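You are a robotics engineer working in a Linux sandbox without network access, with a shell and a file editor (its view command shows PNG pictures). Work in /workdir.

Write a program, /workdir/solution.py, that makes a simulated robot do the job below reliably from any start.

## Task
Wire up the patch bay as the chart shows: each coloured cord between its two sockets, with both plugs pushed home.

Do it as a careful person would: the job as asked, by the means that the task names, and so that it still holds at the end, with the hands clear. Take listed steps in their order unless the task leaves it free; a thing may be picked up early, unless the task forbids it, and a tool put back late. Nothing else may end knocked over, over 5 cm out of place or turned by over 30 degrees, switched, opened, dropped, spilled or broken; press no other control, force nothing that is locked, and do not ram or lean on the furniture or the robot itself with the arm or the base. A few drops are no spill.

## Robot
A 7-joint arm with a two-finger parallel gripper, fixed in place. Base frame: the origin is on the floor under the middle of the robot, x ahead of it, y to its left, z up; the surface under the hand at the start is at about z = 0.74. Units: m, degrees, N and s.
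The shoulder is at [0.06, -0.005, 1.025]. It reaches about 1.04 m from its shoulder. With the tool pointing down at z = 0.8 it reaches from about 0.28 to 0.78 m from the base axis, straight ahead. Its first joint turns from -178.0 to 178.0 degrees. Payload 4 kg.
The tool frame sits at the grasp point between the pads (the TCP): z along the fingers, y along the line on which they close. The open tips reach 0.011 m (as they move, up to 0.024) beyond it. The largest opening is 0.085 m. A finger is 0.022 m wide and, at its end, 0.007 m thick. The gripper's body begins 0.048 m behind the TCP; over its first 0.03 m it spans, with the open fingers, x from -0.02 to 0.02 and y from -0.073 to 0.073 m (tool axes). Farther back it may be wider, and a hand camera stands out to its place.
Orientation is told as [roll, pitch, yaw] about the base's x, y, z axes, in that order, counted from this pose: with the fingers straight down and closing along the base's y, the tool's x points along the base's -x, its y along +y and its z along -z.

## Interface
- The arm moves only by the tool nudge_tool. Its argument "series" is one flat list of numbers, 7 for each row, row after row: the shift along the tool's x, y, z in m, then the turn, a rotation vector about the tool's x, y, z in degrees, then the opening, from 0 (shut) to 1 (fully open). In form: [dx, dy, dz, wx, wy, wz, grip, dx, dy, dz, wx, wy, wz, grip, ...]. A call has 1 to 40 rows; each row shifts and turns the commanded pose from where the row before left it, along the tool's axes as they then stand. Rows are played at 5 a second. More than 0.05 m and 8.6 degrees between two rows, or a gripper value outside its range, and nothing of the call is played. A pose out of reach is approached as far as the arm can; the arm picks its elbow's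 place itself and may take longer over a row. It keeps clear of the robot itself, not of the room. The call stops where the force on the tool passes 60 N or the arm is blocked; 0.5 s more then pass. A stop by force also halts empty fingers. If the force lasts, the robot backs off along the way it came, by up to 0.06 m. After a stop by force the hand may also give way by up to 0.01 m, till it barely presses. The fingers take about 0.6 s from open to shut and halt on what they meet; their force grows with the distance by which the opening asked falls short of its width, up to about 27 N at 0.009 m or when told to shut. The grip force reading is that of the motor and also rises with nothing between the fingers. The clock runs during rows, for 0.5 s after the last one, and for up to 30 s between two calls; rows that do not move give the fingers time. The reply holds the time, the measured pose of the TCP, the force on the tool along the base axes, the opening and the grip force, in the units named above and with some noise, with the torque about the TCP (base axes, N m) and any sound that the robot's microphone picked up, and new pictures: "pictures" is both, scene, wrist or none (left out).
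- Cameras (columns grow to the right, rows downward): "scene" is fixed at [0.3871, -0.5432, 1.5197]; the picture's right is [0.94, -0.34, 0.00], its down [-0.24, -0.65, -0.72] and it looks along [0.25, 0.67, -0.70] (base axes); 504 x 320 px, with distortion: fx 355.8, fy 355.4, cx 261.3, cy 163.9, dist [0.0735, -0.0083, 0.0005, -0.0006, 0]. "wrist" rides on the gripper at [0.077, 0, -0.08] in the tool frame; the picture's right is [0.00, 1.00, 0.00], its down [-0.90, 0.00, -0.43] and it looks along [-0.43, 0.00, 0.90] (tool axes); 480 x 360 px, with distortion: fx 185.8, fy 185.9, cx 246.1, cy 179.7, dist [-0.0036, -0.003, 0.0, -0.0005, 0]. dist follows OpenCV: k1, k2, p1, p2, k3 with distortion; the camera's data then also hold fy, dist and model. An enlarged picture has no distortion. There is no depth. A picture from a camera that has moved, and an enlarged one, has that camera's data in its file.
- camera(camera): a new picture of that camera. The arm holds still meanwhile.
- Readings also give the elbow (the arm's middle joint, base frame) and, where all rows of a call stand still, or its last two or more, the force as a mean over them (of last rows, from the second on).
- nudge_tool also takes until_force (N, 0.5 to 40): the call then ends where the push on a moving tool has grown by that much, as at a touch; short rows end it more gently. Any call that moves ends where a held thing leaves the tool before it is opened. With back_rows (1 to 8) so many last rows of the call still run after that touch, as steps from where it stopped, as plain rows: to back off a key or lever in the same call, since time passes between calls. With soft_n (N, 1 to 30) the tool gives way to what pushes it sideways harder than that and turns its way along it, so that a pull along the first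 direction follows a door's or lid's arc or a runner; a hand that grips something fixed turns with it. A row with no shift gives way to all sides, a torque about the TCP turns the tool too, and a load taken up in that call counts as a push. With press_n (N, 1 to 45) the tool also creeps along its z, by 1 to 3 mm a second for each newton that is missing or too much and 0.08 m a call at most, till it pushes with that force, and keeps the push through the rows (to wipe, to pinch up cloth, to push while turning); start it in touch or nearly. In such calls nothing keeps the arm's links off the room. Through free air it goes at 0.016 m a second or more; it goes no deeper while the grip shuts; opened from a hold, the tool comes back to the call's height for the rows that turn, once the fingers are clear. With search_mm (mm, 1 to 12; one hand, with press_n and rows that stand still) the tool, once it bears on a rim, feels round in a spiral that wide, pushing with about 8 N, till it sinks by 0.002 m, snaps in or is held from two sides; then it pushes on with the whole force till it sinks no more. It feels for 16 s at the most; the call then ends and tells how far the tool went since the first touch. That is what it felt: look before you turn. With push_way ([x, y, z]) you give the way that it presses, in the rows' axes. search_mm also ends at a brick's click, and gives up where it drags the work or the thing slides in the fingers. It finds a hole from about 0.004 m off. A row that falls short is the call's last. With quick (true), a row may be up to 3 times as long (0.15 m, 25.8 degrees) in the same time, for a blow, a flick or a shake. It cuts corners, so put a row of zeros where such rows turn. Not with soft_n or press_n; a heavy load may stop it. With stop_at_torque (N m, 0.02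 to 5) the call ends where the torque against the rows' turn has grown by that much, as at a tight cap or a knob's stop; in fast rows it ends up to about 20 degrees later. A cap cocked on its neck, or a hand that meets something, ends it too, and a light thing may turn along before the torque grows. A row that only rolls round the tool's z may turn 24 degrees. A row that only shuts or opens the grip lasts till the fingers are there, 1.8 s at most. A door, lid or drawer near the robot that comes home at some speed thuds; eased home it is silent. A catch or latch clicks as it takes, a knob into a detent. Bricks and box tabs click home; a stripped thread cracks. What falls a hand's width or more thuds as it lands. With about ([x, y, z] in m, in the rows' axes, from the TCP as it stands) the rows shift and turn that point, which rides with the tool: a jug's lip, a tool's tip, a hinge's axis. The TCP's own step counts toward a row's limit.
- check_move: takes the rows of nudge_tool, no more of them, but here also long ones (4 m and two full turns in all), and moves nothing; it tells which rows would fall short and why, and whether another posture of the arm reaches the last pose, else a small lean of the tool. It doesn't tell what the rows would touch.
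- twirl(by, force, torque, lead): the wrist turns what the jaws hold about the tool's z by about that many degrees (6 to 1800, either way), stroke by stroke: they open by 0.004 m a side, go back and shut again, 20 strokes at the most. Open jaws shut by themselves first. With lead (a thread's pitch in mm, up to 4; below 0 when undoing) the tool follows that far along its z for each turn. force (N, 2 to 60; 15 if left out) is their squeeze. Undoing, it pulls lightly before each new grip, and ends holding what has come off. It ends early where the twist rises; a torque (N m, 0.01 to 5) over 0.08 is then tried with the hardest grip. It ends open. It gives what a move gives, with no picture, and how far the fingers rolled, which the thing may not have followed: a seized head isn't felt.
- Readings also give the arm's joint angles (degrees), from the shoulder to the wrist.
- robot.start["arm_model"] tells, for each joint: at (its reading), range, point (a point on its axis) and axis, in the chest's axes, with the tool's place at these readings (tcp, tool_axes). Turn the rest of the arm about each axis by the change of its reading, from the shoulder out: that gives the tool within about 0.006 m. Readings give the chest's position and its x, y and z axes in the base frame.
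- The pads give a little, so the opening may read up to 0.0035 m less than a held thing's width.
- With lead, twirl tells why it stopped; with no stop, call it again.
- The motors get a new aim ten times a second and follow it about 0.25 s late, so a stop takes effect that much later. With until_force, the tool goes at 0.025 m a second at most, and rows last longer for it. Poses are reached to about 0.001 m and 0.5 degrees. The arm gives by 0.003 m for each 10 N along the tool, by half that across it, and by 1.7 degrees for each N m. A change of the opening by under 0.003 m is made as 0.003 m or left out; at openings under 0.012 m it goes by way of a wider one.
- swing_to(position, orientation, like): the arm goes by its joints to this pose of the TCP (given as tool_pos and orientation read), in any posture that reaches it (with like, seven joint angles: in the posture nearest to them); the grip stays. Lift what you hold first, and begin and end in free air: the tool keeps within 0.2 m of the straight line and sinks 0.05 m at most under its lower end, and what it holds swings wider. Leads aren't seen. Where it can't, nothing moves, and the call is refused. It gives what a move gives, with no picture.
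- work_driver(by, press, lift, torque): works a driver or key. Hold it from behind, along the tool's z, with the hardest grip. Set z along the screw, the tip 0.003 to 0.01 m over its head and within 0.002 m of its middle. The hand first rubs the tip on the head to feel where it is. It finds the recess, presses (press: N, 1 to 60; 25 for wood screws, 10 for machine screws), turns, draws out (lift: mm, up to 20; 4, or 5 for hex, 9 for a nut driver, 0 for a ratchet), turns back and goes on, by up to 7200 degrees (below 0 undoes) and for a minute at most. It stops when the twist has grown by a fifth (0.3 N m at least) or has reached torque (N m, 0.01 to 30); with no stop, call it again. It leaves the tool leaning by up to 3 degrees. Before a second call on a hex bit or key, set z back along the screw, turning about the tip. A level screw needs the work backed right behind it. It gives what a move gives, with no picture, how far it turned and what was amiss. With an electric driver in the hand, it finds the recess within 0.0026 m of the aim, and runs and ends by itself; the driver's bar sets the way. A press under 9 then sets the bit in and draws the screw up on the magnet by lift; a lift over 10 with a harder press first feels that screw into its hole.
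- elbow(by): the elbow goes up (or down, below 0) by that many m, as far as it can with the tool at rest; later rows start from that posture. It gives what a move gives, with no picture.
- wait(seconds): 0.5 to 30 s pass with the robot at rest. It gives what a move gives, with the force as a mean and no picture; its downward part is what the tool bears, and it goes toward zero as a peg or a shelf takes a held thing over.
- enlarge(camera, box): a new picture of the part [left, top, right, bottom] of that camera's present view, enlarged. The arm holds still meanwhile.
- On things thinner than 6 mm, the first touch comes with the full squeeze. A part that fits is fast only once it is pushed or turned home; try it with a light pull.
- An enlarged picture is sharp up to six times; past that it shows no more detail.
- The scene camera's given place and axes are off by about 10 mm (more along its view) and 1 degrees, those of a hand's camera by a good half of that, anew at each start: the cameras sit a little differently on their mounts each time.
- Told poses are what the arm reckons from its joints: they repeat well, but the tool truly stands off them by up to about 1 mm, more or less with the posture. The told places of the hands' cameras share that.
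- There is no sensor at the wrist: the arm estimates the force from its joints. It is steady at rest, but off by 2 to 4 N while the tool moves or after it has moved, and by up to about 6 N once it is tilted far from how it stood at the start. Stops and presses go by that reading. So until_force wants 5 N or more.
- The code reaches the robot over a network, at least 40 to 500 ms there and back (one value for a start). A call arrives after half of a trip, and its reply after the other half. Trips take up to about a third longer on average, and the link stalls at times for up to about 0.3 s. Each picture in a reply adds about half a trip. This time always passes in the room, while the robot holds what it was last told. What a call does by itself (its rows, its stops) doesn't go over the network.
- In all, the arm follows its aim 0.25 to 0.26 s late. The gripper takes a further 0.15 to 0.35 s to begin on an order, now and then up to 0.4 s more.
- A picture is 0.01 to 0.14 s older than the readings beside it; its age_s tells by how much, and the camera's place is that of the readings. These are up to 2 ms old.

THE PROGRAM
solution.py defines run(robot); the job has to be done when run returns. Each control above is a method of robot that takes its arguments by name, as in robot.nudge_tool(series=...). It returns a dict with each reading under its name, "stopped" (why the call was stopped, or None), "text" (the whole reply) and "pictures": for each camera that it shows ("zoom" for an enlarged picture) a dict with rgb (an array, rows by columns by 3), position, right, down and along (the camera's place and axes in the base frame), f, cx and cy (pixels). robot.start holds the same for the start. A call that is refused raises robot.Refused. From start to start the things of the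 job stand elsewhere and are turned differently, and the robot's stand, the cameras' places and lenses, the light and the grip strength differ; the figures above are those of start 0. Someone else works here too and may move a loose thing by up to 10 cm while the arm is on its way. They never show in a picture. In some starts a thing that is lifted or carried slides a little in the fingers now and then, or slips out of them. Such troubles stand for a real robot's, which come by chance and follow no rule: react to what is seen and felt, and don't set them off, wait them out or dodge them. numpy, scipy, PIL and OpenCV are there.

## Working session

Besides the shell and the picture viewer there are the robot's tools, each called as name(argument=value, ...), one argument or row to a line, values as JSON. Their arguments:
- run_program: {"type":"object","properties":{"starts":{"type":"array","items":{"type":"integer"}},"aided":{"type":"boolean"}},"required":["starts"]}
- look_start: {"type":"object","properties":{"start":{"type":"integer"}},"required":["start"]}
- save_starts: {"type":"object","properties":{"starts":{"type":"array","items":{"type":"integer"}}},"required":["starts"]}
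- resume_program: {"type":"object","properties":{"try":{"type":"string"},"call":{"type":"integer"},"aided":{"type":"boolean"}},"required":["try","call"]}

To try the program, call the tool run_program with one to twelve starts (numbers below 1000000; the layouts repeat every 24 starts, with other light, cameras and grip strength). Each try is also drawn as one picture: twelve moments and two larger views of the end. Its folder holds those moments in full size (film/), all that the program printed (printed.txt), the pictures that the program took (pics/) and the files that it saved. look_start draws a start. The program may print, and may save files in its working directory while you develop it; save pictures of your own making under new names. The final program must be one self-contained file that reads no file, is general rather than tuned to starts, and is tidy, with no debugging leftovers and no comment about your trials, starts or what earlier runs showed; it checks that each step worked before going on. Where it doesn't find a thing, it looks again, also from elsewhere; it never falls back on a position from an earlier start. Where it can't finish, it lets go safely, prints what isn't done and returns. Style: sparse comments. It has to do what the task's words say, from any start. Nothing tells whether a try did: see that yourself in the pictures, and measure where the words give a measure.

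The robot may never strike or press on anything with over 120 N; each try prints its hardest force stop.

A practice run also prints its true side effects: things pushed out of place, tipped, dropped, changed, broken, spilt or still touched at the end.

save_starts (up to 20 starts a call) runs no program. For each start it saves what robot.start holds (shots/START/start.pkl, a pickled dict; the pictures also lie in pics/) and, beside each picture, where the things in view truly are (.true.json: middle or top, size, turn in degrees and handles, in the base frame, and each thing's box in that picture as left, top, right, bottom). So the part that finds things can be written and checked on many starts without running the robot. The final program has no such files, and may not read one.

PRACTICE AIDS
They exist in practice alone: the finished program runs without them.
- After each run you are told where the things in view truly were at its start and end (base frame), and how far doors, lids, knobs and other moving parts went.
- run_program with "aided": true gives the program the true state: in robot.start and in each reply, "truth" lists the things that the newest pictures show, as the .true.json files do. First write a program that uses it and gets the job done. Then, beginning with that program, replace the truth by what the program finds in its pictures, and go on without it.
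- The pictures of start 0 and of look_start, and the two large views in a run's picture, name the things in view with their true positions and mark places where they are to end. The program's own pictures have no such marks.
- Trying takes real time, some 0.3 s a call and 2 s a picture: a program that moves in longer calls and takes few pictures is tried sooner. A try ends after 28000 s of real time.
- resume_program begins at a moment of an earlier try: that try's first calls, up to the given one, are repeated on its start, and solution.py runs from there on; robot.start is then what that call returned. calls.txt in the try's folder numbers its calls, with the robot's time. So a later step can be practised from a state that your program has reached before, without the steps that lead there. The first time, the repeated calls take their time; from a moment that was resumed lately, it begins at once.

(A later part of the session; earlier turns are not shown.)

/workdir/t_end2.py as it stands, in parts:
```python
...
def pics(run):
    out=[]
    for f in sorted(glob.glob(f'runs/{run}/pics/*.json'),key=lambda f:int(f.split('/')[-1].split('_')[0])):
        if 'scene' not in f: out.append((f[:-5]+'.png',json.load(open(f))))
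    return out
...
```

run_program(
  starts=[84,85,86,87,88,89,90,91,92,93,94,95],
)

```text
start 84: the program ran to its end; ended at 1622 s after 734 calls; force stops 1, the hardest at 66 N; side effects: none; picture: runs/031_start84/film.png
truly, at the start (base frame, m): orange patch cord middle [0.529, -0.226, 0.752]; orange jack plug middle [0.521, -0.107, 0.756], turned 177.0 degrees; orange jack plug middle [0.555, -0.11, 0.756], turned 176.0 degrees; green patch cord middle [0.538, 0.494, 0.752]; green jack plug middle [0.525, 0.376, 0.756], turned 2.0 degrees; green jack plug middle [0.558, 0.377, 0.756], turned 1.0 degrees; red patch cord middle [0.611, 0.497, 0.752]; red jack plug middle [0.598, 0.379, 0.756], turned 2.0 degrees; red jack plug middle [0.632, 0.38, 0.756], turned -178.0 degrees; white patch cord middle [0.686, 0.5, 0.752]; white jack plug middle [0.672, 0.381, 0.756], turned 2.0 degrees; white jack plug middle [0.706, 0.383, 0.756], turned 1.0 degrees; purple patch cord middle [0.759, 0.502, 0.752]; purple jack plug middle [0.746, 0.384, 0.756], turned 1.0 degrees; purple jack plug middle [0.78, 0.385, 0.756], turned -178.0 degrees; blue patch cord middle [0.604, -0.231, 0.752]
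truly, at the end (base frame, m): orange patch cord middle [0.618, 0.163, 0.835]; orange jack plug middle [0.607, 0.075, 0.792], turned 102.0 degrees; orange jack plug middle [0.546, 0.223, 0.792], turned -67.0 degrees; green patch cord middle [0.549, 0.172, 0.815]; green jack plug middle [0.553, 0.11, 0.792], turned -78.0 degrees; green jack plug middle [0.6, 0.189, 0.792], turned 159.0 degrees; red patch cord middle [0.539, 0.252, 0.81]; red jack plug middle [0.548, 0.185, 0.792], turned -71.0 degrees; red jack plug middle [0.595, 0.265, 0.792], turned 172.0 degrees; white patch cord middle [0.568, 0.162, 0.84]; white jack plug middle [0.605, 0.113, 0.792], turned -150.0 degrees; white jack plug middle [0.551, 0.148, 0.792], turned 116.0 degrees; purple patch cord middle [0.555, 0.055, 0.84]; purple jack plug middle [0.561, -0.004, 0.792], turned -78.0 degrees; purple jack plug middle [0.61, 0.037, 0.792], turned 159.0 degrees; blue patch cord middle [0.551, 0.211, 0.816]
All cords are wired.

start 85: the program ran to its end; ended at 3771 s after 1788 calls; force stops 1, the hardest at 60 N; side effects: none; picture: runs/031_start85/film.png
truly, at the start (base frame, m): orange patch cord middle [0.589, -0.279, 0.752]; orange jack plug middle [0.572, -0.161, 0.756], turned -179.0 degrees; orange jack plug middle [0.606, -0.161, 0.756], turned -180.0 degrees; green patch cord middle [0.589, 0.439, 0.752]; green jack plug middle [0.572, 0.321, 0.756], turned 0.0 degrees; green jack plug middle [0.606, 0.321, 0.756], turned -1.0 degrees; red patch cord middle [0.663, 0.439, 0.752]; red jack plug middle [0.646, 0.321, 0.756], turned -1.0 degrees; red jack plug middle [0.68, 0.321, 0.756], turned -180.0 degrees; white patch cord middle [0.737, 0.439, 0.752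]; white jack plug middle [0.72, 0.321, 0.756], turned 0.0 degrees; white jack plug middle [0.754, 0.321, 0.756], turned -1.0 degrees; purple patch cord middle [0.811, 0.439, 0.752]; purple jack plug middle [0.794, 0.321, 0.756], turned -1.0 degrees; purple jack plug middle [0.828, 0.321, 0.756], turned -180.0 degrees; blue patch cord middle [0.663, -0.279, 0.752]
truly, at the end (base frame, m): orange patch cord middle [0.603, 0.087, 0.817]; orange jack plug middle [0.64, 0.021, 0.792], turned -170.0 degrees; orange jack plug middle [0.6, 0.177, 0.792], turned 104.0 degrees; green patch cord middle [0.607, 0.111, 0.81]; green jack plug middle [0.591, 0.063, 0.792], turned -74.0 degrees; green jack plug middle [0.649, 0.135, 0.792], turned -127.0 degrees; red patch cord middle [0.597, 0.187, 0.811]; red jack plug middle [0.597, 0.139, 0.792], turned -79.0 degrees; red jack plug middle [0.654, 0.211, 0.792], turned -177.0 degrees; white patch cord middle [0.617, 0.106, 0.808]; white jack plug middle [0.643, 0.059, 0.792], turned 104.0 degrees; white jack plug middle [0.529, 0.066, 0.767], turned -75.0 degrees; purple patch cord middle [0.593, 0.003, 0.828]; purple jack plug middle [0.583, -0.051, 0.792], turned -92.0 degrees; purple jack plug middle [0.638, -0.017, 0.792], turned 146.0 degrees; blue patch cord middle [0.672, 0.228, 0.822]
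white cord: the plug slipped out of the fingers
white cord: the way was blocked
Not done: white, orange

start 86: the program ran to its end; ended at 1607 s after 661 calls; force stops 0; side effects: none; picture: runs/031_start86/film.png
truly, at the start (base frame, m): orange patch cord middle [0.539, -0.129, 0.752]; orange jack plug middle [0.522, -0.011, 0.756], turned -179.0 degrees; orange jack plug middle [0.556, -0.011, 0.756], turned -180.0 degrees; green patch cord middle [0.534, 0.588, 0.752]; green jack plug middle [0.52, 0.47, 0.756], turned 1.0 degrees; green jack plug middle [0.554, 0.471, 0.756], turned 1.0 degrees; red patch cord middle [0.608, 0.591, 0.752]; red jack plug middle [0.594, 0.472, 0.756], turned 1.0 degrees; red jack plug middle [0.628, 0.473, 0.756], turned -178.0 degrees; white patch cord middle [0.682, 0.592, 0.752]; white jack plug middle [0.668, 0.474, 0.756], turned 1.0 degrees; white jack plug middle [0.702, 0.475, 0.756], turned 1.0 degrees; purple patch cord middle [0.756, 0.594, 0.752]; purple jack plug middle [0.742, 0.476, 0.756], turned 1.0 degrees; purple jack plug middle [0.776, 0.477, 0.756], turned -178.0 degrees; blue patch cord middle [0.613, -0.129, 0.752]
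truly, at the end (base frame, m): orange patch cord middle [0.538, 0.244, 0.844]; orange jack plug middle [0.55, 0.333, 0.792], turned -110.0 degrees; orange jack plug middle [0.606, 0.182, 0.792], turned 28.0 degrees; green patch cord middle [0.558, 0.281, 0.825]; green jack plug middle [0.553, 0.219, 0.792], turned -81.0 degrees; green jack plug middle [0.603, 0.296, 0.792], turned -117.0 degrees; red patch cord middle [0.539, 0.341, 0.814]; red jack plug middle [0.601, 0.372, 0.792], turned 1.0 degrees; red jack plug middle [0.551, 0.295, 0.792], turned 115.0 degrees; white patch cord middle [0.54, 0.217, 0.825]; white jack plug middle [0.605, 0.22, 0.792], turned -150.0 degrees; white jack plug middle [0.552, 0.257, 0.792], turned 70.0 degrees; purple patch cord middle [0.554, 0.152, 0.814]; purple jack plug middle [0.555, 0.105, 0.792], turned -83.0 degrees; purple jack plug middle [0.607, 0.144, 0.792], turned 6.0 degrees; blue patch cord middle [0.55, 0.324, 0.814]
yellow cord: the plug slipped out of the fingers
All cords are wired.

start 87: the program ran to its end; ended at 1310 s after 573 calls; force stops 0; side effects: none; picture: runs/031_start87/film.png
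truly, at the start (base frame, m): orange patch cord middle [0.539, -0.129, 0.752]; orange jack plug middle [0.522, -0.011, 0.756], turned -179.0 degrees; orange jack plug middle [0.556, -0.011, 0.756], turned -180.0 degrees; green patch cord middle [0.539, 0.589, 0.752]; green jack plug middle [0.522, 0.471, 0.756], turned 0.0 degrees; green jack plug middle [0.556, 0.471, 0.756], turned -1.0 degrees; red patch cord middle [0.613, 0.589, 0.752]; red jack plug middle [0.596, 0.471, 0.756], turned -1.0 degrees; red jack plug middle [0.63, 0.471, 0.756], turned -180.0 degrees; white patch cord middle [0.687, 0.589, 0.752]; white jack plug middle [0.67, 0.471, 0.756], turned 0.0 degrees; white jack plug middle [0.704, 0.471, 0.756], turned -1.0 degrees; purple patch cord middle [0.761, 0.589, 0.752]; purple jack plug middle [0.744, 0.471, 0.756], turned -1.0 degrees; purple jack plug middle [0.778, 0.471, 0.756], turned -180.0 degrees; blue patch cord middle [0.613, -0.129, 0.752]
truly, at the end (base frame, m): orange patch cord middle [0.589, 0.256, 0.833]; orange jack plug middle [0.584, 0.166, 0.792], turned -154.0 degrees; orange jack plug middle [0.527, 0.316, 0.792], turned -68.0 degrees; green patch cord middle [0.531, 0.268, 0.826]; green jack plug middle [0.531, 0.202, 0.792], turned -69.0 degrees; green jack plug middle [0.58, 0.28, 0.792], turned -114.0 degrees; red patch cord middle [0.526, 0.337, 0.819]; red jack plug middle [0.528, 0.278, 0.792], turned -70.0 degrees; red jack plug middle [0.578, 0.356, 0.792], turned -174.0 degrees; white patch cord middle [0.532, 0.19, 0.825]; white jack plug middle [0.583, 0.204, 0.792], turned -151.0 degrees; white jack plug middle [0.53, 0.24, 0.792], turned 105.0 degrees; purple patch cord middle [0.521, 0.131, 0.825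]; purple jack plug middle [0.535, 0.088, 0.792], turned -80.0 degrees; purple jack plug middle [0.586, 0.128, 0.792], turned 159.0 degrees; blue patch cord middle [0.527, 0.309, 0.815]
All cords are wired.

start 88: the program ran to its end; ended at 1478 s after 631 calls; force stops 0; side effects: none; picture: runs/031_start88/film.png
truly, at the start (base frame, m): orange patch cord middle [0.539, -0.229, 0.752]; orange jack plug middle [0.522, -0.111, 0.756], turned -179.0 degrees; orange jack plug middle [0.556, -0.111, 0.756], turned -180.0 degrees; green patch cord middle [0.539, 0.489, 0.752]; green jack plug middle [0.522, 0.371, 0.756], turned 0.0 degrees; green jack plug middle [0.556, 0.371, 0.756], turned -1.0 degrees; red patch cord middle [0.613, 0.489, 0.752]; red jack plug middle [0.596, 0.371, 0.756], turned 0.0 degrees; red jack plug middle [0.63, 0.371, 0.756], turned -180.0 degrees; white patch cord middle [0.687, 0.489, 0.752]; white jack plug middle [0.67, 0.371, 0.756], turned 0.0 degrees; white jack plug middle [0.704, 0.371, 0.756], turned -1.0 degrees; purple patch cord middle [0.761, 0.489, 0.752]; purple jack plug middle [0.744, 0.371, 0.756], turned -1.0 degrees; purple jack plug middle [0.778, 0.371, 0.756], turned -180.0 degrees; blue patch cord middle [0.613, -0.229, 0.752]
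truly, at the end (base frame, m): orange patch cord middle [0.593, 0.159, 0.829]; orange jack plug middle [0.588, 0.075, 0.792], turned 65.0 degrees; orange jack plug middle [0.541, 0.228, 0.792], turned -68.0 degrees; green patch cord middle [0.526, 0.17, 0.82]; green jack plug middle [0.538, 0.114, 0.792], turned -82.0 degrees; green jack plug middle [0.592, 0.189, 0.792], turned 151.0 degrees; red patch cord middle [0.615, 0.212, 0.813]; red jack plug middle [0.595, 0.265, 0.792], turned 77.0 degrees; red jack plug middle [0.54, 0.19, 0.792], turned -117.0 degrees; white patch cord middle [0.536, 0.101, 0.825]; white jack plug middle [0.59, 0.113, 0.793], turned -153.0 degrees; white jack plug middle [0.539, 0.152, 0.793], turned 66.0 degrees; purple patch cord middle [0.527, 0.053, 0.836]; purple jack plug middle [0.534, 0.0, 0.792], turned -84.0 degrees; purple jack plug middle [0.587, 0.037, 0.792], turned 155.0 degrees; blue patch cord middle [0.54, 0.215, 0.811]
All cords are wired.

start 89: the program ran to its end; ended at 1658 s after 666 calls; force stops 0; side effects: none; picture: runs/031_start89/film.png
truly, at the start (base frame, m): orange patch cord middle [0.589, -0.179, 0.752]; orange jack plug middle [0.572, -0.061, 0.756], turned -179.0 degrees; orange jack plug middle [0.606, -0.061, 0.756], turned -180.0 degrees; green patch cord middle [0.581, 0.539, 0.752]; green jack plug middle [0.572, 0.42, 0.756], turned 3.0 degrees; green jack plug middle [0.605, 0.423, 0.756], turned 3.0 degrees; red patch cord middle [0.655, 0.544, 0.752]; red jack plug middle [0.645, 0.425, 0.756], turned 3.0 degrees; red jack plug middle [0.679, 0.427, 0.756], turned -176.0 degrees; white patch cord middle [0.729, 0.548, 0.752]; white jack plug middle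 [0.719, 0.43, 0.756], turned 3.0 degrees; white jack plug middle [0.753, 0.432, 0.756], turned 3.0 degrees; purple patch cord middle [0.803, 0.553, 0.752]; purple jack plug middle [0.793, 0.434, 0.756], turned 3.0 degrees; purple jack plug middle [0.827, 0.436, 0.756], turned -176.0 degrees; blue patch cord middle [0.663, -0.179, 0.752]
truly, at the end (base frame, m): orange patch cord middle [0.632, 0.225, 0.847]; orange jack plug middle [0.684, 0.132, 0.792], turned -124.0 degrees; orange jack plug middle [0.63, 0.284, 0.792], turned 20.0 degrees; green patch cord middle [0.649, 0.241, 0.813]; green jack plug middle [0.632, 0.17, 0.792], turned -86.0 degrees; green jack plug middle [0.683, 0.247, 0.792], turned -116.0 degrees; red patch cord middle [0.639, 0.302, 0.815]; red jack plug middle [0.631, 0.246, 0.792], turned -69.0 degrees; red jack plug middle [0.682, 0.322, 0.792], turned -160.0 degrees; white patch cord middle [0.644, 0.155, 0.824]; white jack plug middle [0.684, 0.171, 0.792], turned -156.0 degrees; white jack plug middle [0.631, 0.208, 0.792], turned 112.0 degrees; purple patch cord middle [0.622, 0.1, 0.823]; purple jack plug middle [0.634, 0.056, 0.792], turned -80.0 degrees; purple jack plug middle [0.685, 0.095, 0.792], turned 156.0 degrees; blue patch cord middle [0.708, 0.334, 0.848]
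orange cord: the plug slipped out of the fingers
All cords are wired.

start 90: the program ran to its end; ended at 1423 s after 600 calls; force stops 1, the hardest at 60 N; side effects: none; picture: runs/031_start90/film.png
truly, at the start (base frame, m): orange patch cord middle [0.589, -0.279, 0.752]; orange jack plug middle [0.572, -0.161, 0.756], turned -179.0 degrees; orange jack plug middle [0.606, -0.161, 0.756], turned -180.0 degrees; green patch cord middle [0.588, 0.46, 0.752]; green jack plug middle [0.571, 0.342, 0.756], turned 0.0 degrees; green jack plug middle [0.605, 0.342, 0.756], turned -1.0 degrees; red patch cord middle [0.661, 0.46, 0.752]; red jack plug middle [0.645, 0.342, 0.756], turned 0.0 degrees; red jack plug middle [0.679, 0.342, 0.756], turned -180.0 degrees; white patch cord middle [0.736, 0.46, 0.752]; white jack plug middle [0.719, 0.342, 0.756], turned 0.0 degrees; white jack plug middle [0.753, 0.342, 0.756], turned -1.0 degrees; purple patch cord middle [0.81, 0.46, 0.752]; purple jack plug middle [0.793, 0.343, 0.756], turned 0.0 degrees; purple jack plug middle [0.827, 0.343, 0.756], turned -180.0 degrees; blue patch cord middle [0.663, -0.279, 0.752]
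truly, at the end (base frame, m): orange patch cord middle [0.678, 0.104, 0.837]; orange jack plug middle [0.661, 0.013, 0.792], turned 144.0 degrees; orange jack plug middle [0.607, 0.164, 0.792], turned -66.0 degrees; green patch cord middle [0.677, 0.077, 0.808]; green jack plug middle [0.66, 0.127, 0.792], turned 68.0 degrees; green jack plug middle [0.609, 0.05, 0.792], turned -118.0 degrees; red patch cord middle [0.603, 0.187, 0.824]; red jack plug middle [0.608, 0.126, 0.792], turned -81.0 degrees; red jack plug middle [0.659, 0.203, 0.792], turned 170.0 degrees; white patch cord middle [0.608, 0.037, 0.825]; white jack plug middle [0.661, 0.051, 0.792], turned -152.0 degrees; white jack plug middle [0.608, 0.088, 0.792], turned 70.0 degrees; purple patch cord middle [0.616, -0.005, 0.831]; purple jack plug middle [0.61, -0.064, 0.792], turned -82.0 degrees; purple jack plug middle [0.661, -0.025, 0.792], turned 157.0 degrees; blue patch cord middle [0.674, 0.217, 0.812]
All cords are wired.

start 91: the program ran to its end; ended at 1693 s after 623 calls; force stops 0; side effects: none; picture: runs/031_start91/film.png
truly, at the start (base frame, m): orange patch cord middle [0.592, -0.198, 0.752]; orange jack plug middle [0.571, -0.08, 0.756], turned -177.0 degrees; orange jack plug middle [0.605, -0.079, 0.756], turned -178.0 degrees; green patch cord middle [0.589, 0.539, 0.752]; green jack plug middle [0.572, 0.421, 0.756], turned 0.0 degrees; green jack plug middle [0.606, 0.421, 0.756], turned -1.0 degrees; red patch cord middle [0.663, 0.539, 0.752]; red jack plug middle [0.646, 0.421, 0.756], turned -1.0 degrees; red jack plug middle [0.68, 0.421, 0.756], turned -180.0 degrees; white patch cord middle [0.737, 0.539, 0.752]; white jack plug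 middle [0.72, 0.421, 0.756], turned 0.0 degrees; white jack plug middle [0.754, 0.421, 0.756], turned -1.0 degrees; purple patch cord middle [0.811, 0.539, 0.752]; purple jack plug middle [0.794, 0.421, 0.756], turned -1.0 degrees; purple jack plug middle [0.828, 0.421, 0.756], turned -180.0 degrees; blue patch cord middle [0.667, -0.195, 0.752]
truly, at the end (base frame, m): orange patch cord middle [0.678, 0.215, 0.854]; orange jack plug middle [0.607, 0.272, 0.793], turned -155.0 degrees; orange jack plug middle [0.661, 0.121, 0.792], turned -75.0 degrees; green patch cord middle [0.629, 0.219, 0.817]; green jack plug middle [0.609, 0.158, 0.792], turned -83.0 degrees; green jack plug middle [0.66, 0.235, 0.792], turned -115.0 degrees; red patch cord middle [0.607, 0.288, 0.815]; red jack plug middle [0.608, 0.234, 0.792], turned -67.0 degrees; red jack plug middle [0.658, 0.311, 0.792], turned -177.0 degrees; white patch cord middle [0.609, 0.145, 0.825]; white jack plug middle [0.661, 0.158, 0.792], turned -151.0 degrees; white jack plug middle [0.608, 0.196, 0.792], turned 72.0 degrees; purple patch cord middle [0.618, 0.102, 0.833]; purple jack plug middle [0.611, 0.044, 0.792], turned -82.0 degrees; purple jack plug middle [0.662, 0.083, 0.793], turned 157.0 degrees; blue patch cord middle [0.683, 0.32, 0.836]
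white cord: the plug slipped out of the fingers
All cords are wired.

start 92: the program ran to its end; ended at 1548 s after 700 calls; force stops 0; side effects: none; picture: runs/031_start92/film.png
truly, at the start (base frame, m): orange patch cord middle [0.539, -0.229, 0.752]; orange jack plug middle [0.522, -0.111, 0.756], turned -179.0 degrees; orange jack plug middle [0.556, -0.111, 0.756], turned -180.0 degrees; green patch cord middle [0.543, 0.501, 0.752]; green jack plug middle [0.525, 0.383, 0.756], turned 0.0 degrees; green jack plug middle [0.559, 0.383, 0.756], turned -1.0 degrees; red patch cord middle [0.616, 0.501, 0.752]; red jack plug middle [0.599, 0.383, 0.756], turned -1.0 degrees; red jack plug middle [0.633, 0.383, 0.756], turned 180.0 degrees; white patch cord middle [0.691, 0.5, 0.752]; white jack plug middle [0.673, 0.383, 0.756], turned 0.0 degrees; white jack plug middle [0.707, 0.383, 0.756], turned -1.0 degrees; purple patch cord middle [0.765, 0.5, 0.752]; purple jack plug middle [0.747, 0.383, 0.756], turned -1.0 degrees; purple jack plug middle [0.781, 0.382, 0.756], turned 180.0 degrees; blue patch cord middle [0.613, -0.229, 0.752]
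truly, at the end (base frame, m): orange patch cord middle [0.553, 0.131, 0.837]; orange jack plug middle [0.573, 0.223, 0.792], turned -113.0 degrees; orange jack plug middle [0.619, 0.069, 0.792], turned 12.0 degrees; green patch cord middle [0.638, 0.132, 0.808]; green jack plug middle [0.623, 0.183, 0.792], turned 63.0 degrees; green jack plug middle [0.569, 0.109, 0.792], turned -117.0 degrees; red patch cord middle [0.563, 0.23, 0.812]; red jack plug middle [0.571, 0.185, 0.792], turned -70.0 degrees; red jack plug middle [0.626, 0.259, 0.792], turned 164.0 degrees; white patch cord middle [0.574, 0.096, 0.827]; white jack plug middle [0.621, 0.107, 0.792], turned -153.0 degrees; white jack plug middle [0.57, 0.147, 0.792], turned 108.0 degrees; purple patch cord middle [0.571, 0.038, 0.821]; purple jack plug middle [0.564, -0.005, 0.792], turned -85.0 degrees; purple jack plug middle [0.618, 0.031, 0.792], turned 154.0 degrees; blue patch cord middle [0.581, 0.207, 0.815]
All cords are wired.

start 93: the program ran to its end; ended at 1598 s after 611 calls; force stops 0; side effects: none; picture: runs/031_start93/film.png
truly, at the start (base frame, m): orange patch cord middle [0.539, -0.229, 0.752]; orange jack plug middle [0.522, -0.111, 0.756], turned -179.0 degrees; orange jack plug middle [0.556, -0.111, 0.756], turned -180.0 degrees; green patch cord middle [0.544, 0.507, 0.752]; green jack plug middle [0.522, 0.39, 0.756], turned -2.0 degrees; green jack plug middle [0.556, 0.389, 0.756], turned -3.0 degrees; red patch cord middle [0.617, 0.505, 0.752]; red jack plug middle [0.596, 0.387, 0.756], turned -2.0 degrees; red jack plug middle [0.63, 0.386, 0.756], turned 178.0 degrees; white patch cord middle [0.691, 0.502, 0.752]; white jack plug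 middle [0.67, 0.385, 0.756], turned -2.0 degrees; white jack plug middle [0.704, 0.384, 0.756], turned -3.0 degrees; purple patch cord middle [0.765, 0.499, 0.752]; purple jack plug middle [0.744, 0.382, 0.756], turned -3.0 degrees; purple jack plug middle [0.778, 0.381, 0.756], turned 178.0 degrees; blue patch cord middle [0.613, -0.229, 0.752]
truly, at the end (base frame, m): orange patch cord middle [0.537, 0.141, 0.841]; orange jack plug middle [0.565, 0.225, 0.792], turned -119.0 degrees; orange jack plug middle [0.597, 0.068, 0.792], turned 20.0 degrees; green patch cord middle [0.621, 0.128, 0.811]; green jack plug middle [0.612, 0.181, 0.792], turned 13.0 degrees; green jack plug middle [0.551, 0.112, 0.792], turned -135.0 degrees; red patch cord middle [0.555, 0.243, 0.818]; red jack plug middle [0.56, 0.187, 0.792], turned -77.0 degrees; red jack plug middle [0.621, 0.256, 0.792], turned 171.0 degrees; white patch cord middle [0.549, 0.098, 0.824]; white jack plug middle [0.602, 0.105, 0.792], turned -160.0 degrees; white jack plug middle [0.555, 0.15, 0.793], turned 88.0 degrees; purple patch cord middle [0.536, 0.053, 0.837]; purple jack plug middle [0.536, -0.001, 0.792], turned -88.0 degrees; purple jack plug middle [0.593, 0.03, 0.792], turned 149.0 degrees; blue patch cord middle [0.62, 0.24, 0.819]
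All cords are wired.

start 94: the program ran to its end; ended at 1566 s after 657 calls; force stops 0; side effects: none; picture: runs/031_start94/film.png
truly, at the start (base frame, m): orange patch cord middle [0.537, -0.181, 0.752]; orange jack plug middle [0.52, -0.062, 0.756], turned -179.0 degrees; orange jack plug middle [0.554, -0.062, 0.756], turned -179.0 degrees; green patch cord middle [0.539, 0.539, 0.752]; green jack plug middle [0.522, 0.421, 0.756], turned 0.0 degrees; green jack plug middle [0.556, 0.421, 0.756], turned -1.0 degrees; red patch cord middle [0.613, 0.539, 0.752]; red jack plug middle [0.596, 0.421, 0.756], turned -1.0 degrees; red jack plug middle [0.63, 0.421, 0.756], turned -180.0 degrees; white patch cord middle [0.687, 0.539, 0.752]; white jack plug middle [0.67, 0.421, 0.756], turned 0.0 degrees; white jack plug middle [0.704, 0.421, 0.756], turned -1.0 degrees; purple patch cord middle [0.761, 0.539, 0.752]; purple jack plug middle [0.744, 0.421, 0.756], turned -1.0 degrees; purple jack plug middle [0.778, 0.421, 0.756], turned -180.0 degrees; blue patch cord middle [0.612, -0.18, 0.752]
truly, at the end (base frame, m): orange patch cord middle [0.613, 0.215, 0.84]; orange jack plug middle [0.599, 0.125, 0.792], turned 145.0 degrees; orange jack plug middle [0.541, 0.275, 0.792], turned -74.0 degrees; green patch cord middle [0.614, 0.188, 0.807]; green jack plug middle [0.594, 0.239, 0.792], turned 114.0 degrees; green jack plug middle [0.546, 0.161, 0.792], turned -121.0 degrees; red patch cord middle [0.527, 0.289, 0.821]; red jack plug middle [0.543, 0.237, 0.792], turned -75.0 degrees; red jack plug middle [0.591, 0.315, 0.792], turned 167.0 degrees; white patch cord middle [0.547, 0.146, 0.824]; white jack plug middle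 [0.598, 0.163, 0.792], turned -150.0 degrees; white jack plug middle [0.544, 0.199, 0.792], turned 88.0 degrees; purple patch cord middle [0.555, 0.106, 0.83]; purple jack plug middle [0.55, 0.047, 0.793], turned -81.0 degrees; purple jack plug middle [0.601, 0.087, 0.792], turned 158.0 degrees; blue patch cord middle [0.61, 0.322, 0.81]
purple cord: the plug slipped out of the fingers
All cords are wired.

start 95: the program ran to its end; ended at 1442 s after 625 calls; force stops 0; side effects: none; picture: runs/031_start95/film.png
truly, at the start (base frame, m): orange patch cord middle [0.541, -0.332, 0.752]; orange jack plug middle [0.527, -0.213, 0.756], turned 180.0 degrees; orange jack plug middle [0.561, -0.214, 0.756], turned 179.0 degrees; green patch cord middle [0.535, 0.386, 0.752]; green jack plug middle [0.52, 0.268, 0.756], turned 1.0 degrees; green jack plug middle [0.554, 0.268, 0.756], turned 0.0 degrees; red patch cord middle [0.608, 0.388, 0.752]; red jack plug middle [0.594, 0.269, 0.756], turned 1.0 degrees; red jack plug middle [0.628, 0.27, 0.756], turned -179.0 degrees; white patch cord middle [0.683, 0.389, 0.752]; white jack plug middle [0.668, 0.271, 0.756], turned 1.0 degrees; white jack plug middle [0.702, 0.272, 0.756], turned 0.0 degrees; purple patch cord middle [0.756, 0.391, 0.752]; purple jack plug middle [0.742, 0.272, 0.756], turned 1.0 degrees; purple jack plug middle [0.776, 0.273, 0.756], turned -179.0 degrees; blue patch cord middle [0.615, -0.333, 0.752]
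truly, at the end (base frame, m): orange patch cord middle [0.61, 0.066, 0.83]; orange jack plug middle [0.601, -0.029, 0.792], turned 96.0 degrees; orange jack plug middle [0.557, 0.125, 0.792], turned -68.0 degrees; green patch cord middle [0.62, 0.021, 0.806]; green jack plug middle [0.607, 0.085, 0.792], turned 110.0 degrees; green jack plug middle [0.551, 0.012, 0.792], turned -134.0 degrees; red patch cord middle [0.625, 0.097, 0.82]; red jack plug middle [0.611, 0.16, 0.792], turned 92.0 degrees; red jack plug middle [0.555, 0.087, 0.792], turned -127.0 degrees; white patch cord middle [0.55, -0.002, 0.824]; white jack plug middle [0.603, 0.009, 0.792], turned -154.0 degrees; white jack plug middle [0.553, 0.05, 0.792], turned 90.0 degrees; purple patch cord middle [0.553, -0.048, 0.825]; purple jack plug middle [0.545, -0.102, 0.792], turned -86.0 degrees; purple jack plug middle [0.599, -0.067, 0.792], turned 153.0 degrees; blue patch cord middle [0.56, 0.111, 0.823]
All cords are wired.
```

```bash
cd /workdir; cmp solution.py solution_031.py && echo same; ls runs/031_start85/pics | wc -l; python3 t_end2.py $(for s in 84 86 87 88 89 90 91 92 93 94 95; do echo 031_start$s; done); rm -rf __pycache__
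```

```text
same
544
start84 bay moved 0 mm | listed: -0.2..2.2 | bl0 -0.2(0.69) ye0 0.5(0.72) pi0 0.2(0.78) bl1 1.0(0.54) ye1 0.2(0.64) pi1 0.8(0.59)
start86 bay moved 0 mm | listed: 0.5..7.5 | bl0 5.0(0.58) ye0 2.8(0.76) pi0 0.0(0.79) bl1 2.0(0.77) ye1 1.0(0.75) pi1 0.5(0.72)
start87 bay moved 1 mm | listed: -0.2..14.8 | bl0 0.5(0.81) ye0 0.5(0.73) pi0 1.0(0.81) bl1 1.0(0.57) ye1 0.8(0.76) pi1 -0.2(0.76)
start88 bay moved 3 mm | listed: 1.2..3.8 | bl0 2.2(0.74) ye0 -0.2(0.55) pi0 0.8(0.74) bl1 2.8(0.77) ye1 1.3(0.76) pi1 -0.8(0.76)
start89 bay moved 0 mm | listed: -0.5..8.0 | bl0 2.0(0.80) ye0 0.5(0.75) pi0 0.2(0.80) bl1 0.2(0.81) ye1 0.0(0.68) pi1 -0.2(0.58)
start90 bay moved 0 mm | listed: 0.5..1.8 | bl0 0.8(0.80) ye0 0.2(0.73) pi0 -0.2(0.80) bl1 2.0(0.73) ye1 1.7(0.75) pi1 1.3(0.62)
start91 bay moved 1 mm | listed: -0.2..3.5 | bl0 1.0(0.79) ye0 2.2(0.73) pi0 -0.2(0.81) bl1 0.0(0.80) ye1 0.2(0.79) pi1 1.0(0.65)
start92 bay moved 0 mm | listed: 0.2..1.5 | bl0 3.0(0.49) ye0 1.0(0.69) pi0 1.7(0.77) bl1 0.5(0.81) ye1 0.5(0.76) pi1 0.8(0.81)
start93 bay moved 0 mm | listed: -0.5..1.5 | bl0 -0.2(0.45) ye0 0.0(0.52) pi0 0.8(0.77) bl1 0.8(0.69) ye1 0.5(0.75) pi1 0.0(0.78)
start94 bay moved 0 mm | listed: 0.0..5.2 | bl0 14.3(0.53) ye0 -0.2(0.73) pi0 0.0(0.81) bl1 0.8(0.75) ye1 0.2(0.78) pi1 -0.2(0.78)
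start95 bay moved 1 mm | listed: -0.5..11.5 | bl0 -0.2(0.74) ye0 0.5(0.64) pi0 1.0(0.80) bl1 1.2(0.66) ye1 0.0(0.77) pi1 0.8(0.79)
```

View /workdir/runs/031_start85/film.png

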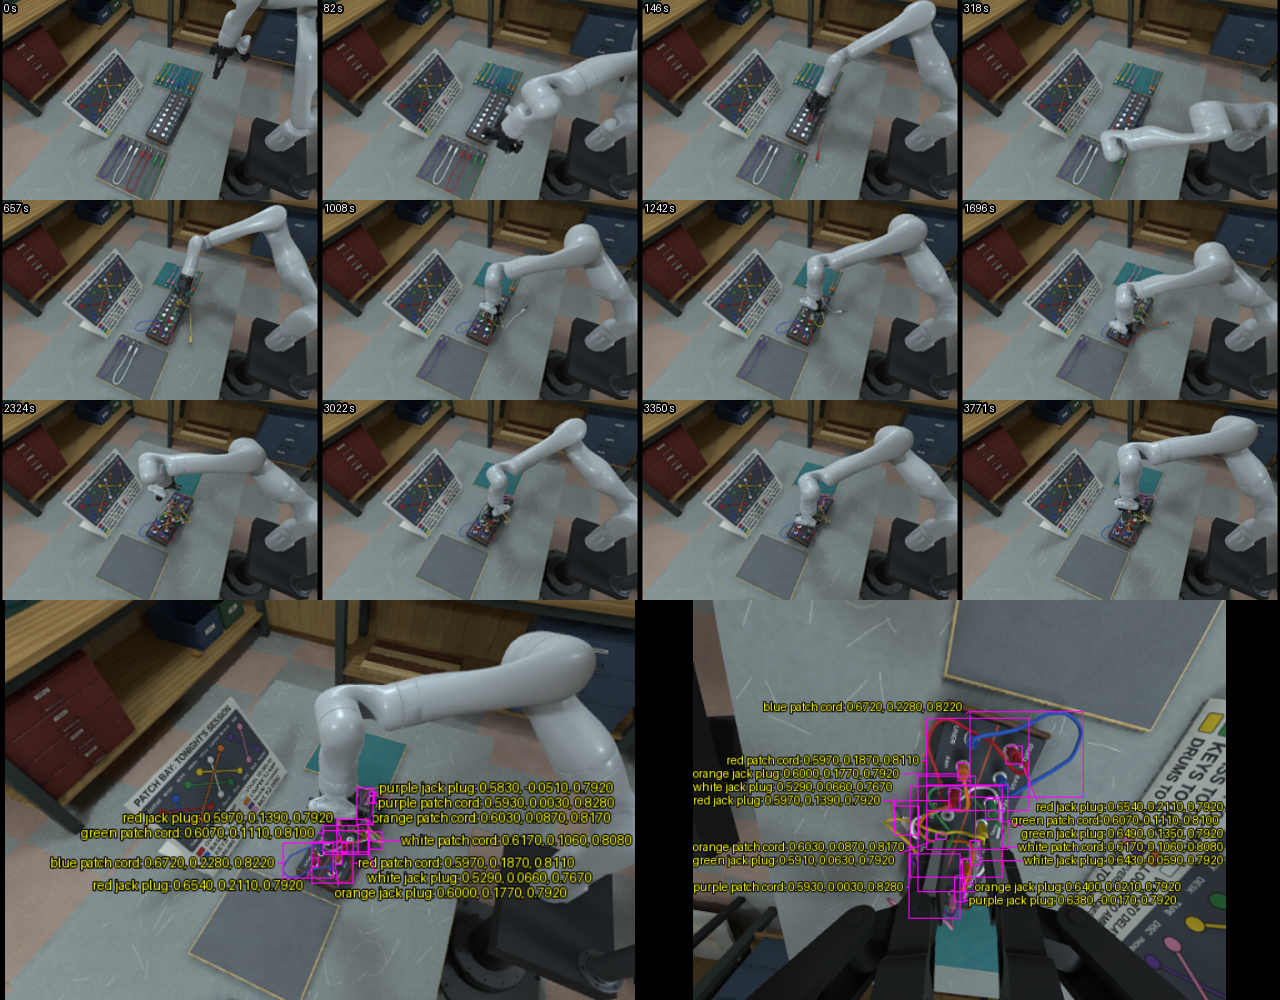

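```bash
cd /workdir; cat > t_strip.py <<'E'
import sys
from t_end2 import *
run,lo,hi,cols=sys.argv[1],int(sys.argv[2]),int(sys.argv[3]),int(sys.argv[4])
kind=sys.argv[5] if len(sys.argv)>5 else 'zoom'
w=1900//cols; h=w*3//4; t=[]
for f,j in pics(run):
    n=int(f.split('/')[-1].split('_')[0])
    if lo<=n<=hi and kind in f:
        im=cv2.resize(cv2.imread(f),(w,h),interpolation=cv2.INTER_AREA); im=np.uint8(np.clip(im*1.5,0,255)); cv2.putText(im,str(n),(3,14),0,0.5,(0,255,255),1); t.append(im)
t+=[np.zeros_like(t[0])]*(-len(t)%cols)
cv2.imwrite('v/a.png',np.vstack([np.hstack(t[i:i+cols]) for i in range(0,len(t),cols)])); print(len(t))
E
awk '$2>740 && $2<1750 && NR%40==0' runs/031_start85/calls.txt | tr '\n' ';'; python3 t_strip.py 031_start85 350 760 9; rm -rf __pycache__
```

```text
320 805.0 s enlarge;360 886.5 s nudge_tool;400 955.0 s nudge_tool;440 1030.5 s nudge_tool;480 1140.9 s nudge_tool;520 1238.4 s nudge_tool;560 1305.1 s nudge_tool;600 1373.9 s nudge_tool;640 1479.3 s nudge_tool;680 1593.5 s nudge_tool;720 1677.9 s nudge_tool;760 1747.7 s nudge_tool;54
```

View /workdir/v/a.png

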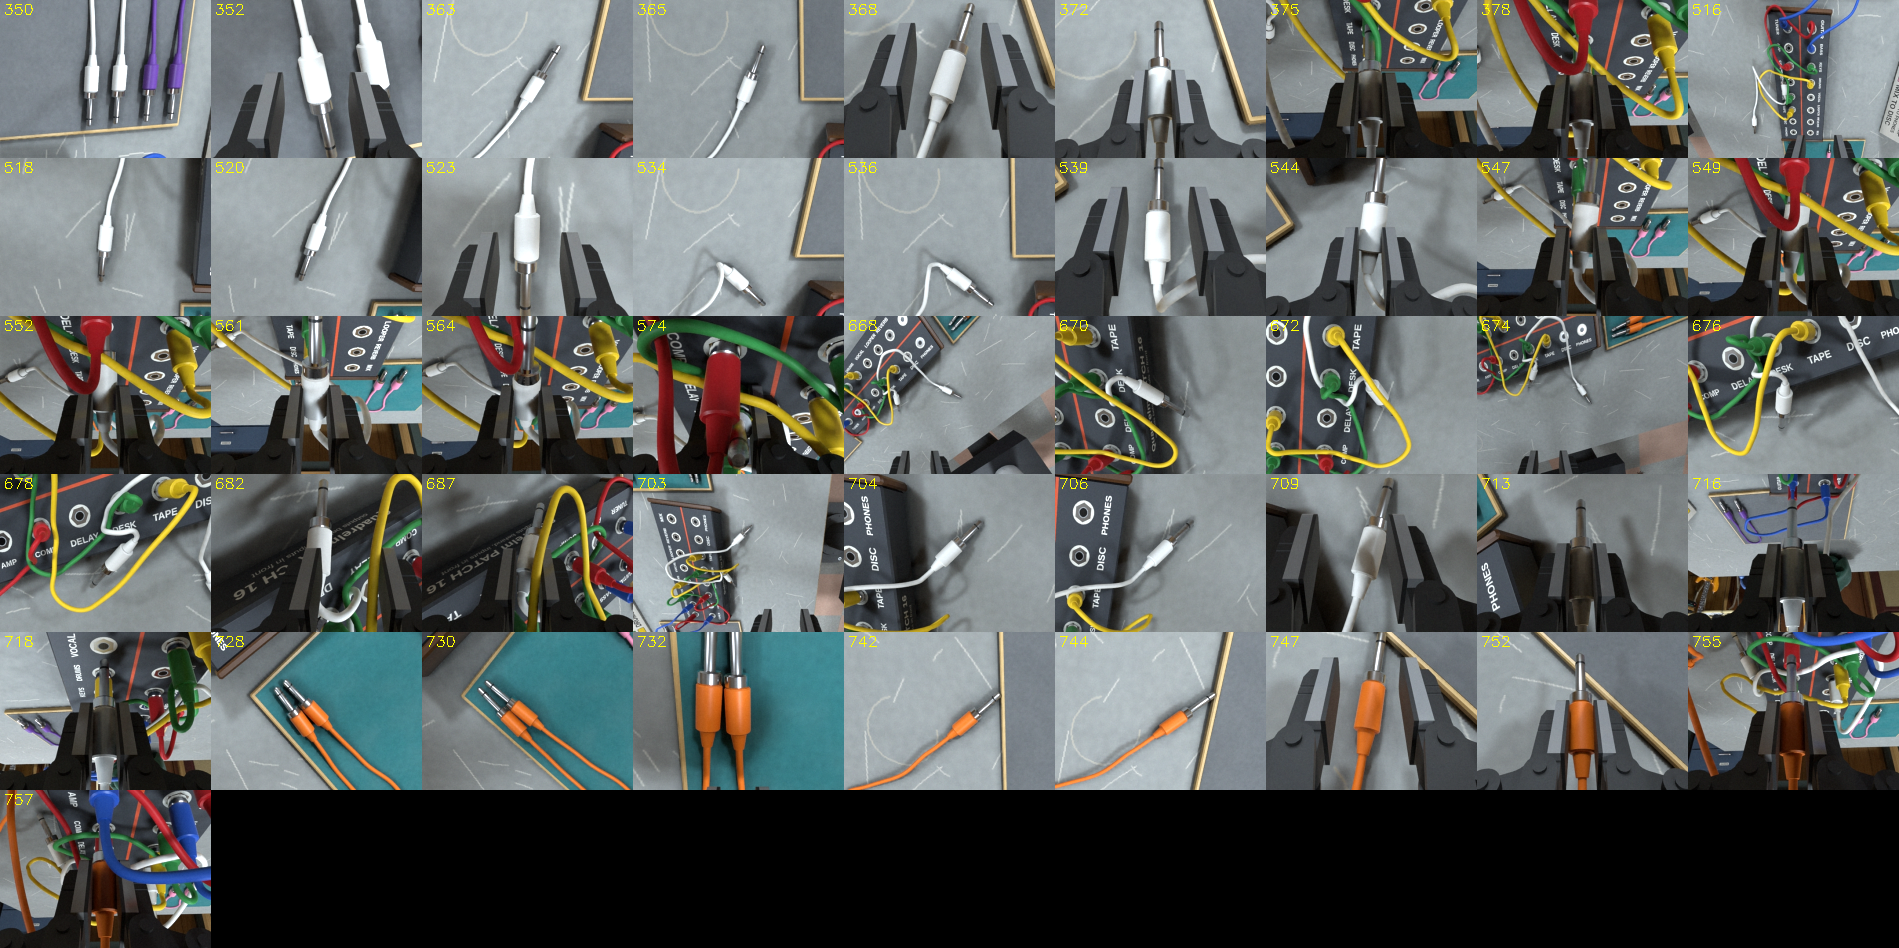

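```bash
cd /workdir; python3 t_strip.py 031_start85 534 576 4; rm -rf __pycache__; cat src/c2_held.py; sed -n 525,545p runs/031_start85/calls.txt | tr '\n' ';'
```

```text
12


# A plug's edges (mm): bows round it, from the tip and the black ring backwards, and stretches of its sides.
BOWS = [arc(along, radius, np.linspace(-55, 55, 8)) for along, radius in
        ((48.7, 1.3), (41.6, 3.0), (40.1, 3.0), (18.8, 6.6), (13.55, 6.35), (-13.1, 6.35), (-24.1, 3.3))]
SIDES = [np.linspace([a, side * r, 0], [b, side * s, 0], 8) for side in (1, -1) for a, r, b, s in
         ((46.5, 3, 36, 3), (35, 3, 26, 3), (18.5, 6.6, 14.5, 6.6), (12, 6.33, 0, 6.33), (0, 6.33, -12, 6.33),
          (-15, 4.37, -24, 3.3))]
EDGES, ACROSS = np.concatenate([BOWS, SIDES]) / 1000, np.repeat([EX, EY], [len(BOWS), len(SIDES)], 0)[:, None]


def edge_match(view, image, centres, axes, step):
    across = unit(np.cross(axes, centres - view.origin))
    frames = np.stack([axes, across, np.cross(axes, across)], -2)[:, None]
    sides = [view.project(centres[:, None, None] + (EDGES + side * step * ACROSS) @ frames) for side in (1, -1)]
    a, b = [cv2.remap(image, np.float32(uv.reshape(len(uv), -1, 2)), None, cv2.INTER_LINEAR,
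                      borderMode=cv2.BORDER_REPLICATE) for uv in sides]
    jumps = (a - b).reshape(len(centres), *EDGES.shape)
    strength = np.median(np.linalg.norm(jumps, axis=-1), -1)
    strength[:, 1:3] = np.maximum(jumps[:, 1:3].mean((-1, -2)) * [1.7, -1.7], 0)
    return strength / (strength + 0.3)


def fit_held(view, guess, closing):
    """Fit a plug between the pads to the edges in a picture; it may have slid or turned in their plane."""
    rise = np.cross(closing, guess.axis)
    basis = np.array([guess.axis, rise, closing])
    light = np.sqrt(view.rgb.astype(np.float32) / 32)
    steps = 0.0006, 0.00025
    images = [cv2.GaussianBlur(light, (0, 0), 0.7 * step * view.f[0] / view.depth(guess.centre)) for step in steps]

    def pose(x):
        return guess.centre + x[:, :3] @ basis, unit(guess.axis + x[:, 3:] @ basis[1:])

    def score(step, image, around, x):
        x = x + around
        doubt = np.log1p(np.square(x / [0.003, 0.0015, 0.001, 0.045, 0.02])).sum(-1)
        return edge_match(view, image, *pose(x), step).mean(-1) - 0.008 * doubt

    coarse, fine = [partial(score, *level) for level in zip(steps, images)]
    grid = np.array([[a, b, y, t, 0] for a in np.arange(-0.016, 0.0161, 0.001) for b in np.arange(-0.008, 0.0081, 0.002)
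                     for y in (-0.0007, 0, 0.0007) for t in np.arange(-0.4, 0.41, 0.08)])
    found = []
    for x in grid[np.argsort(-coarse(0, grid))[:40:5]]:
        x = x + climb(partial(coarse, x), [0.0012, 0.0015, 0.0005, 0.05, 0.012], 6, 120)
        x = x + climb(partial(fine, x), [0.0006, 0.0008, 0.0002, 0.025, 0.006], 7, 120)
        found.append((fine(x, np.zeros((1, 5)))[0], x))
    centres, axes = pose(max(found, key=lambda item: item[0])[1][None])
    edges = edge_match(view, images[1], centres, axes, steps[1])[0]
    return Plug(centres[0], axes[0], float(min(edges.mean(), *edges[1:3])))
525 1246.2 s nudge_tool;526 1247.6 s nudge_tool;527 1248.8 s nudge_tool;528 1250.8 s nudge_tool;529 1253.1 s nudge_tool;530 1254.5 s nudge_tool;531 1255.5 s nudge_tool;532 1256.5 s nudge_tool;533 1258.8 s nudge_tool;534 1260.0 s nudge_tool;535 1262.0 s nudge_tool;536 1264.0 s nudge_tool;537 1265.8 s nudge_tool;538 1266.8 s nudge_tool;539 1268.4 s nudge_tool;540 1269.8 s nudge_tool;541 1272.3 s nudge_tool;542 1273.9 s nudge_tool;543 1274.9 s nudge_tool;544 1277.3 s nudge_tool;545 1279.1 s nudge_tool;
```

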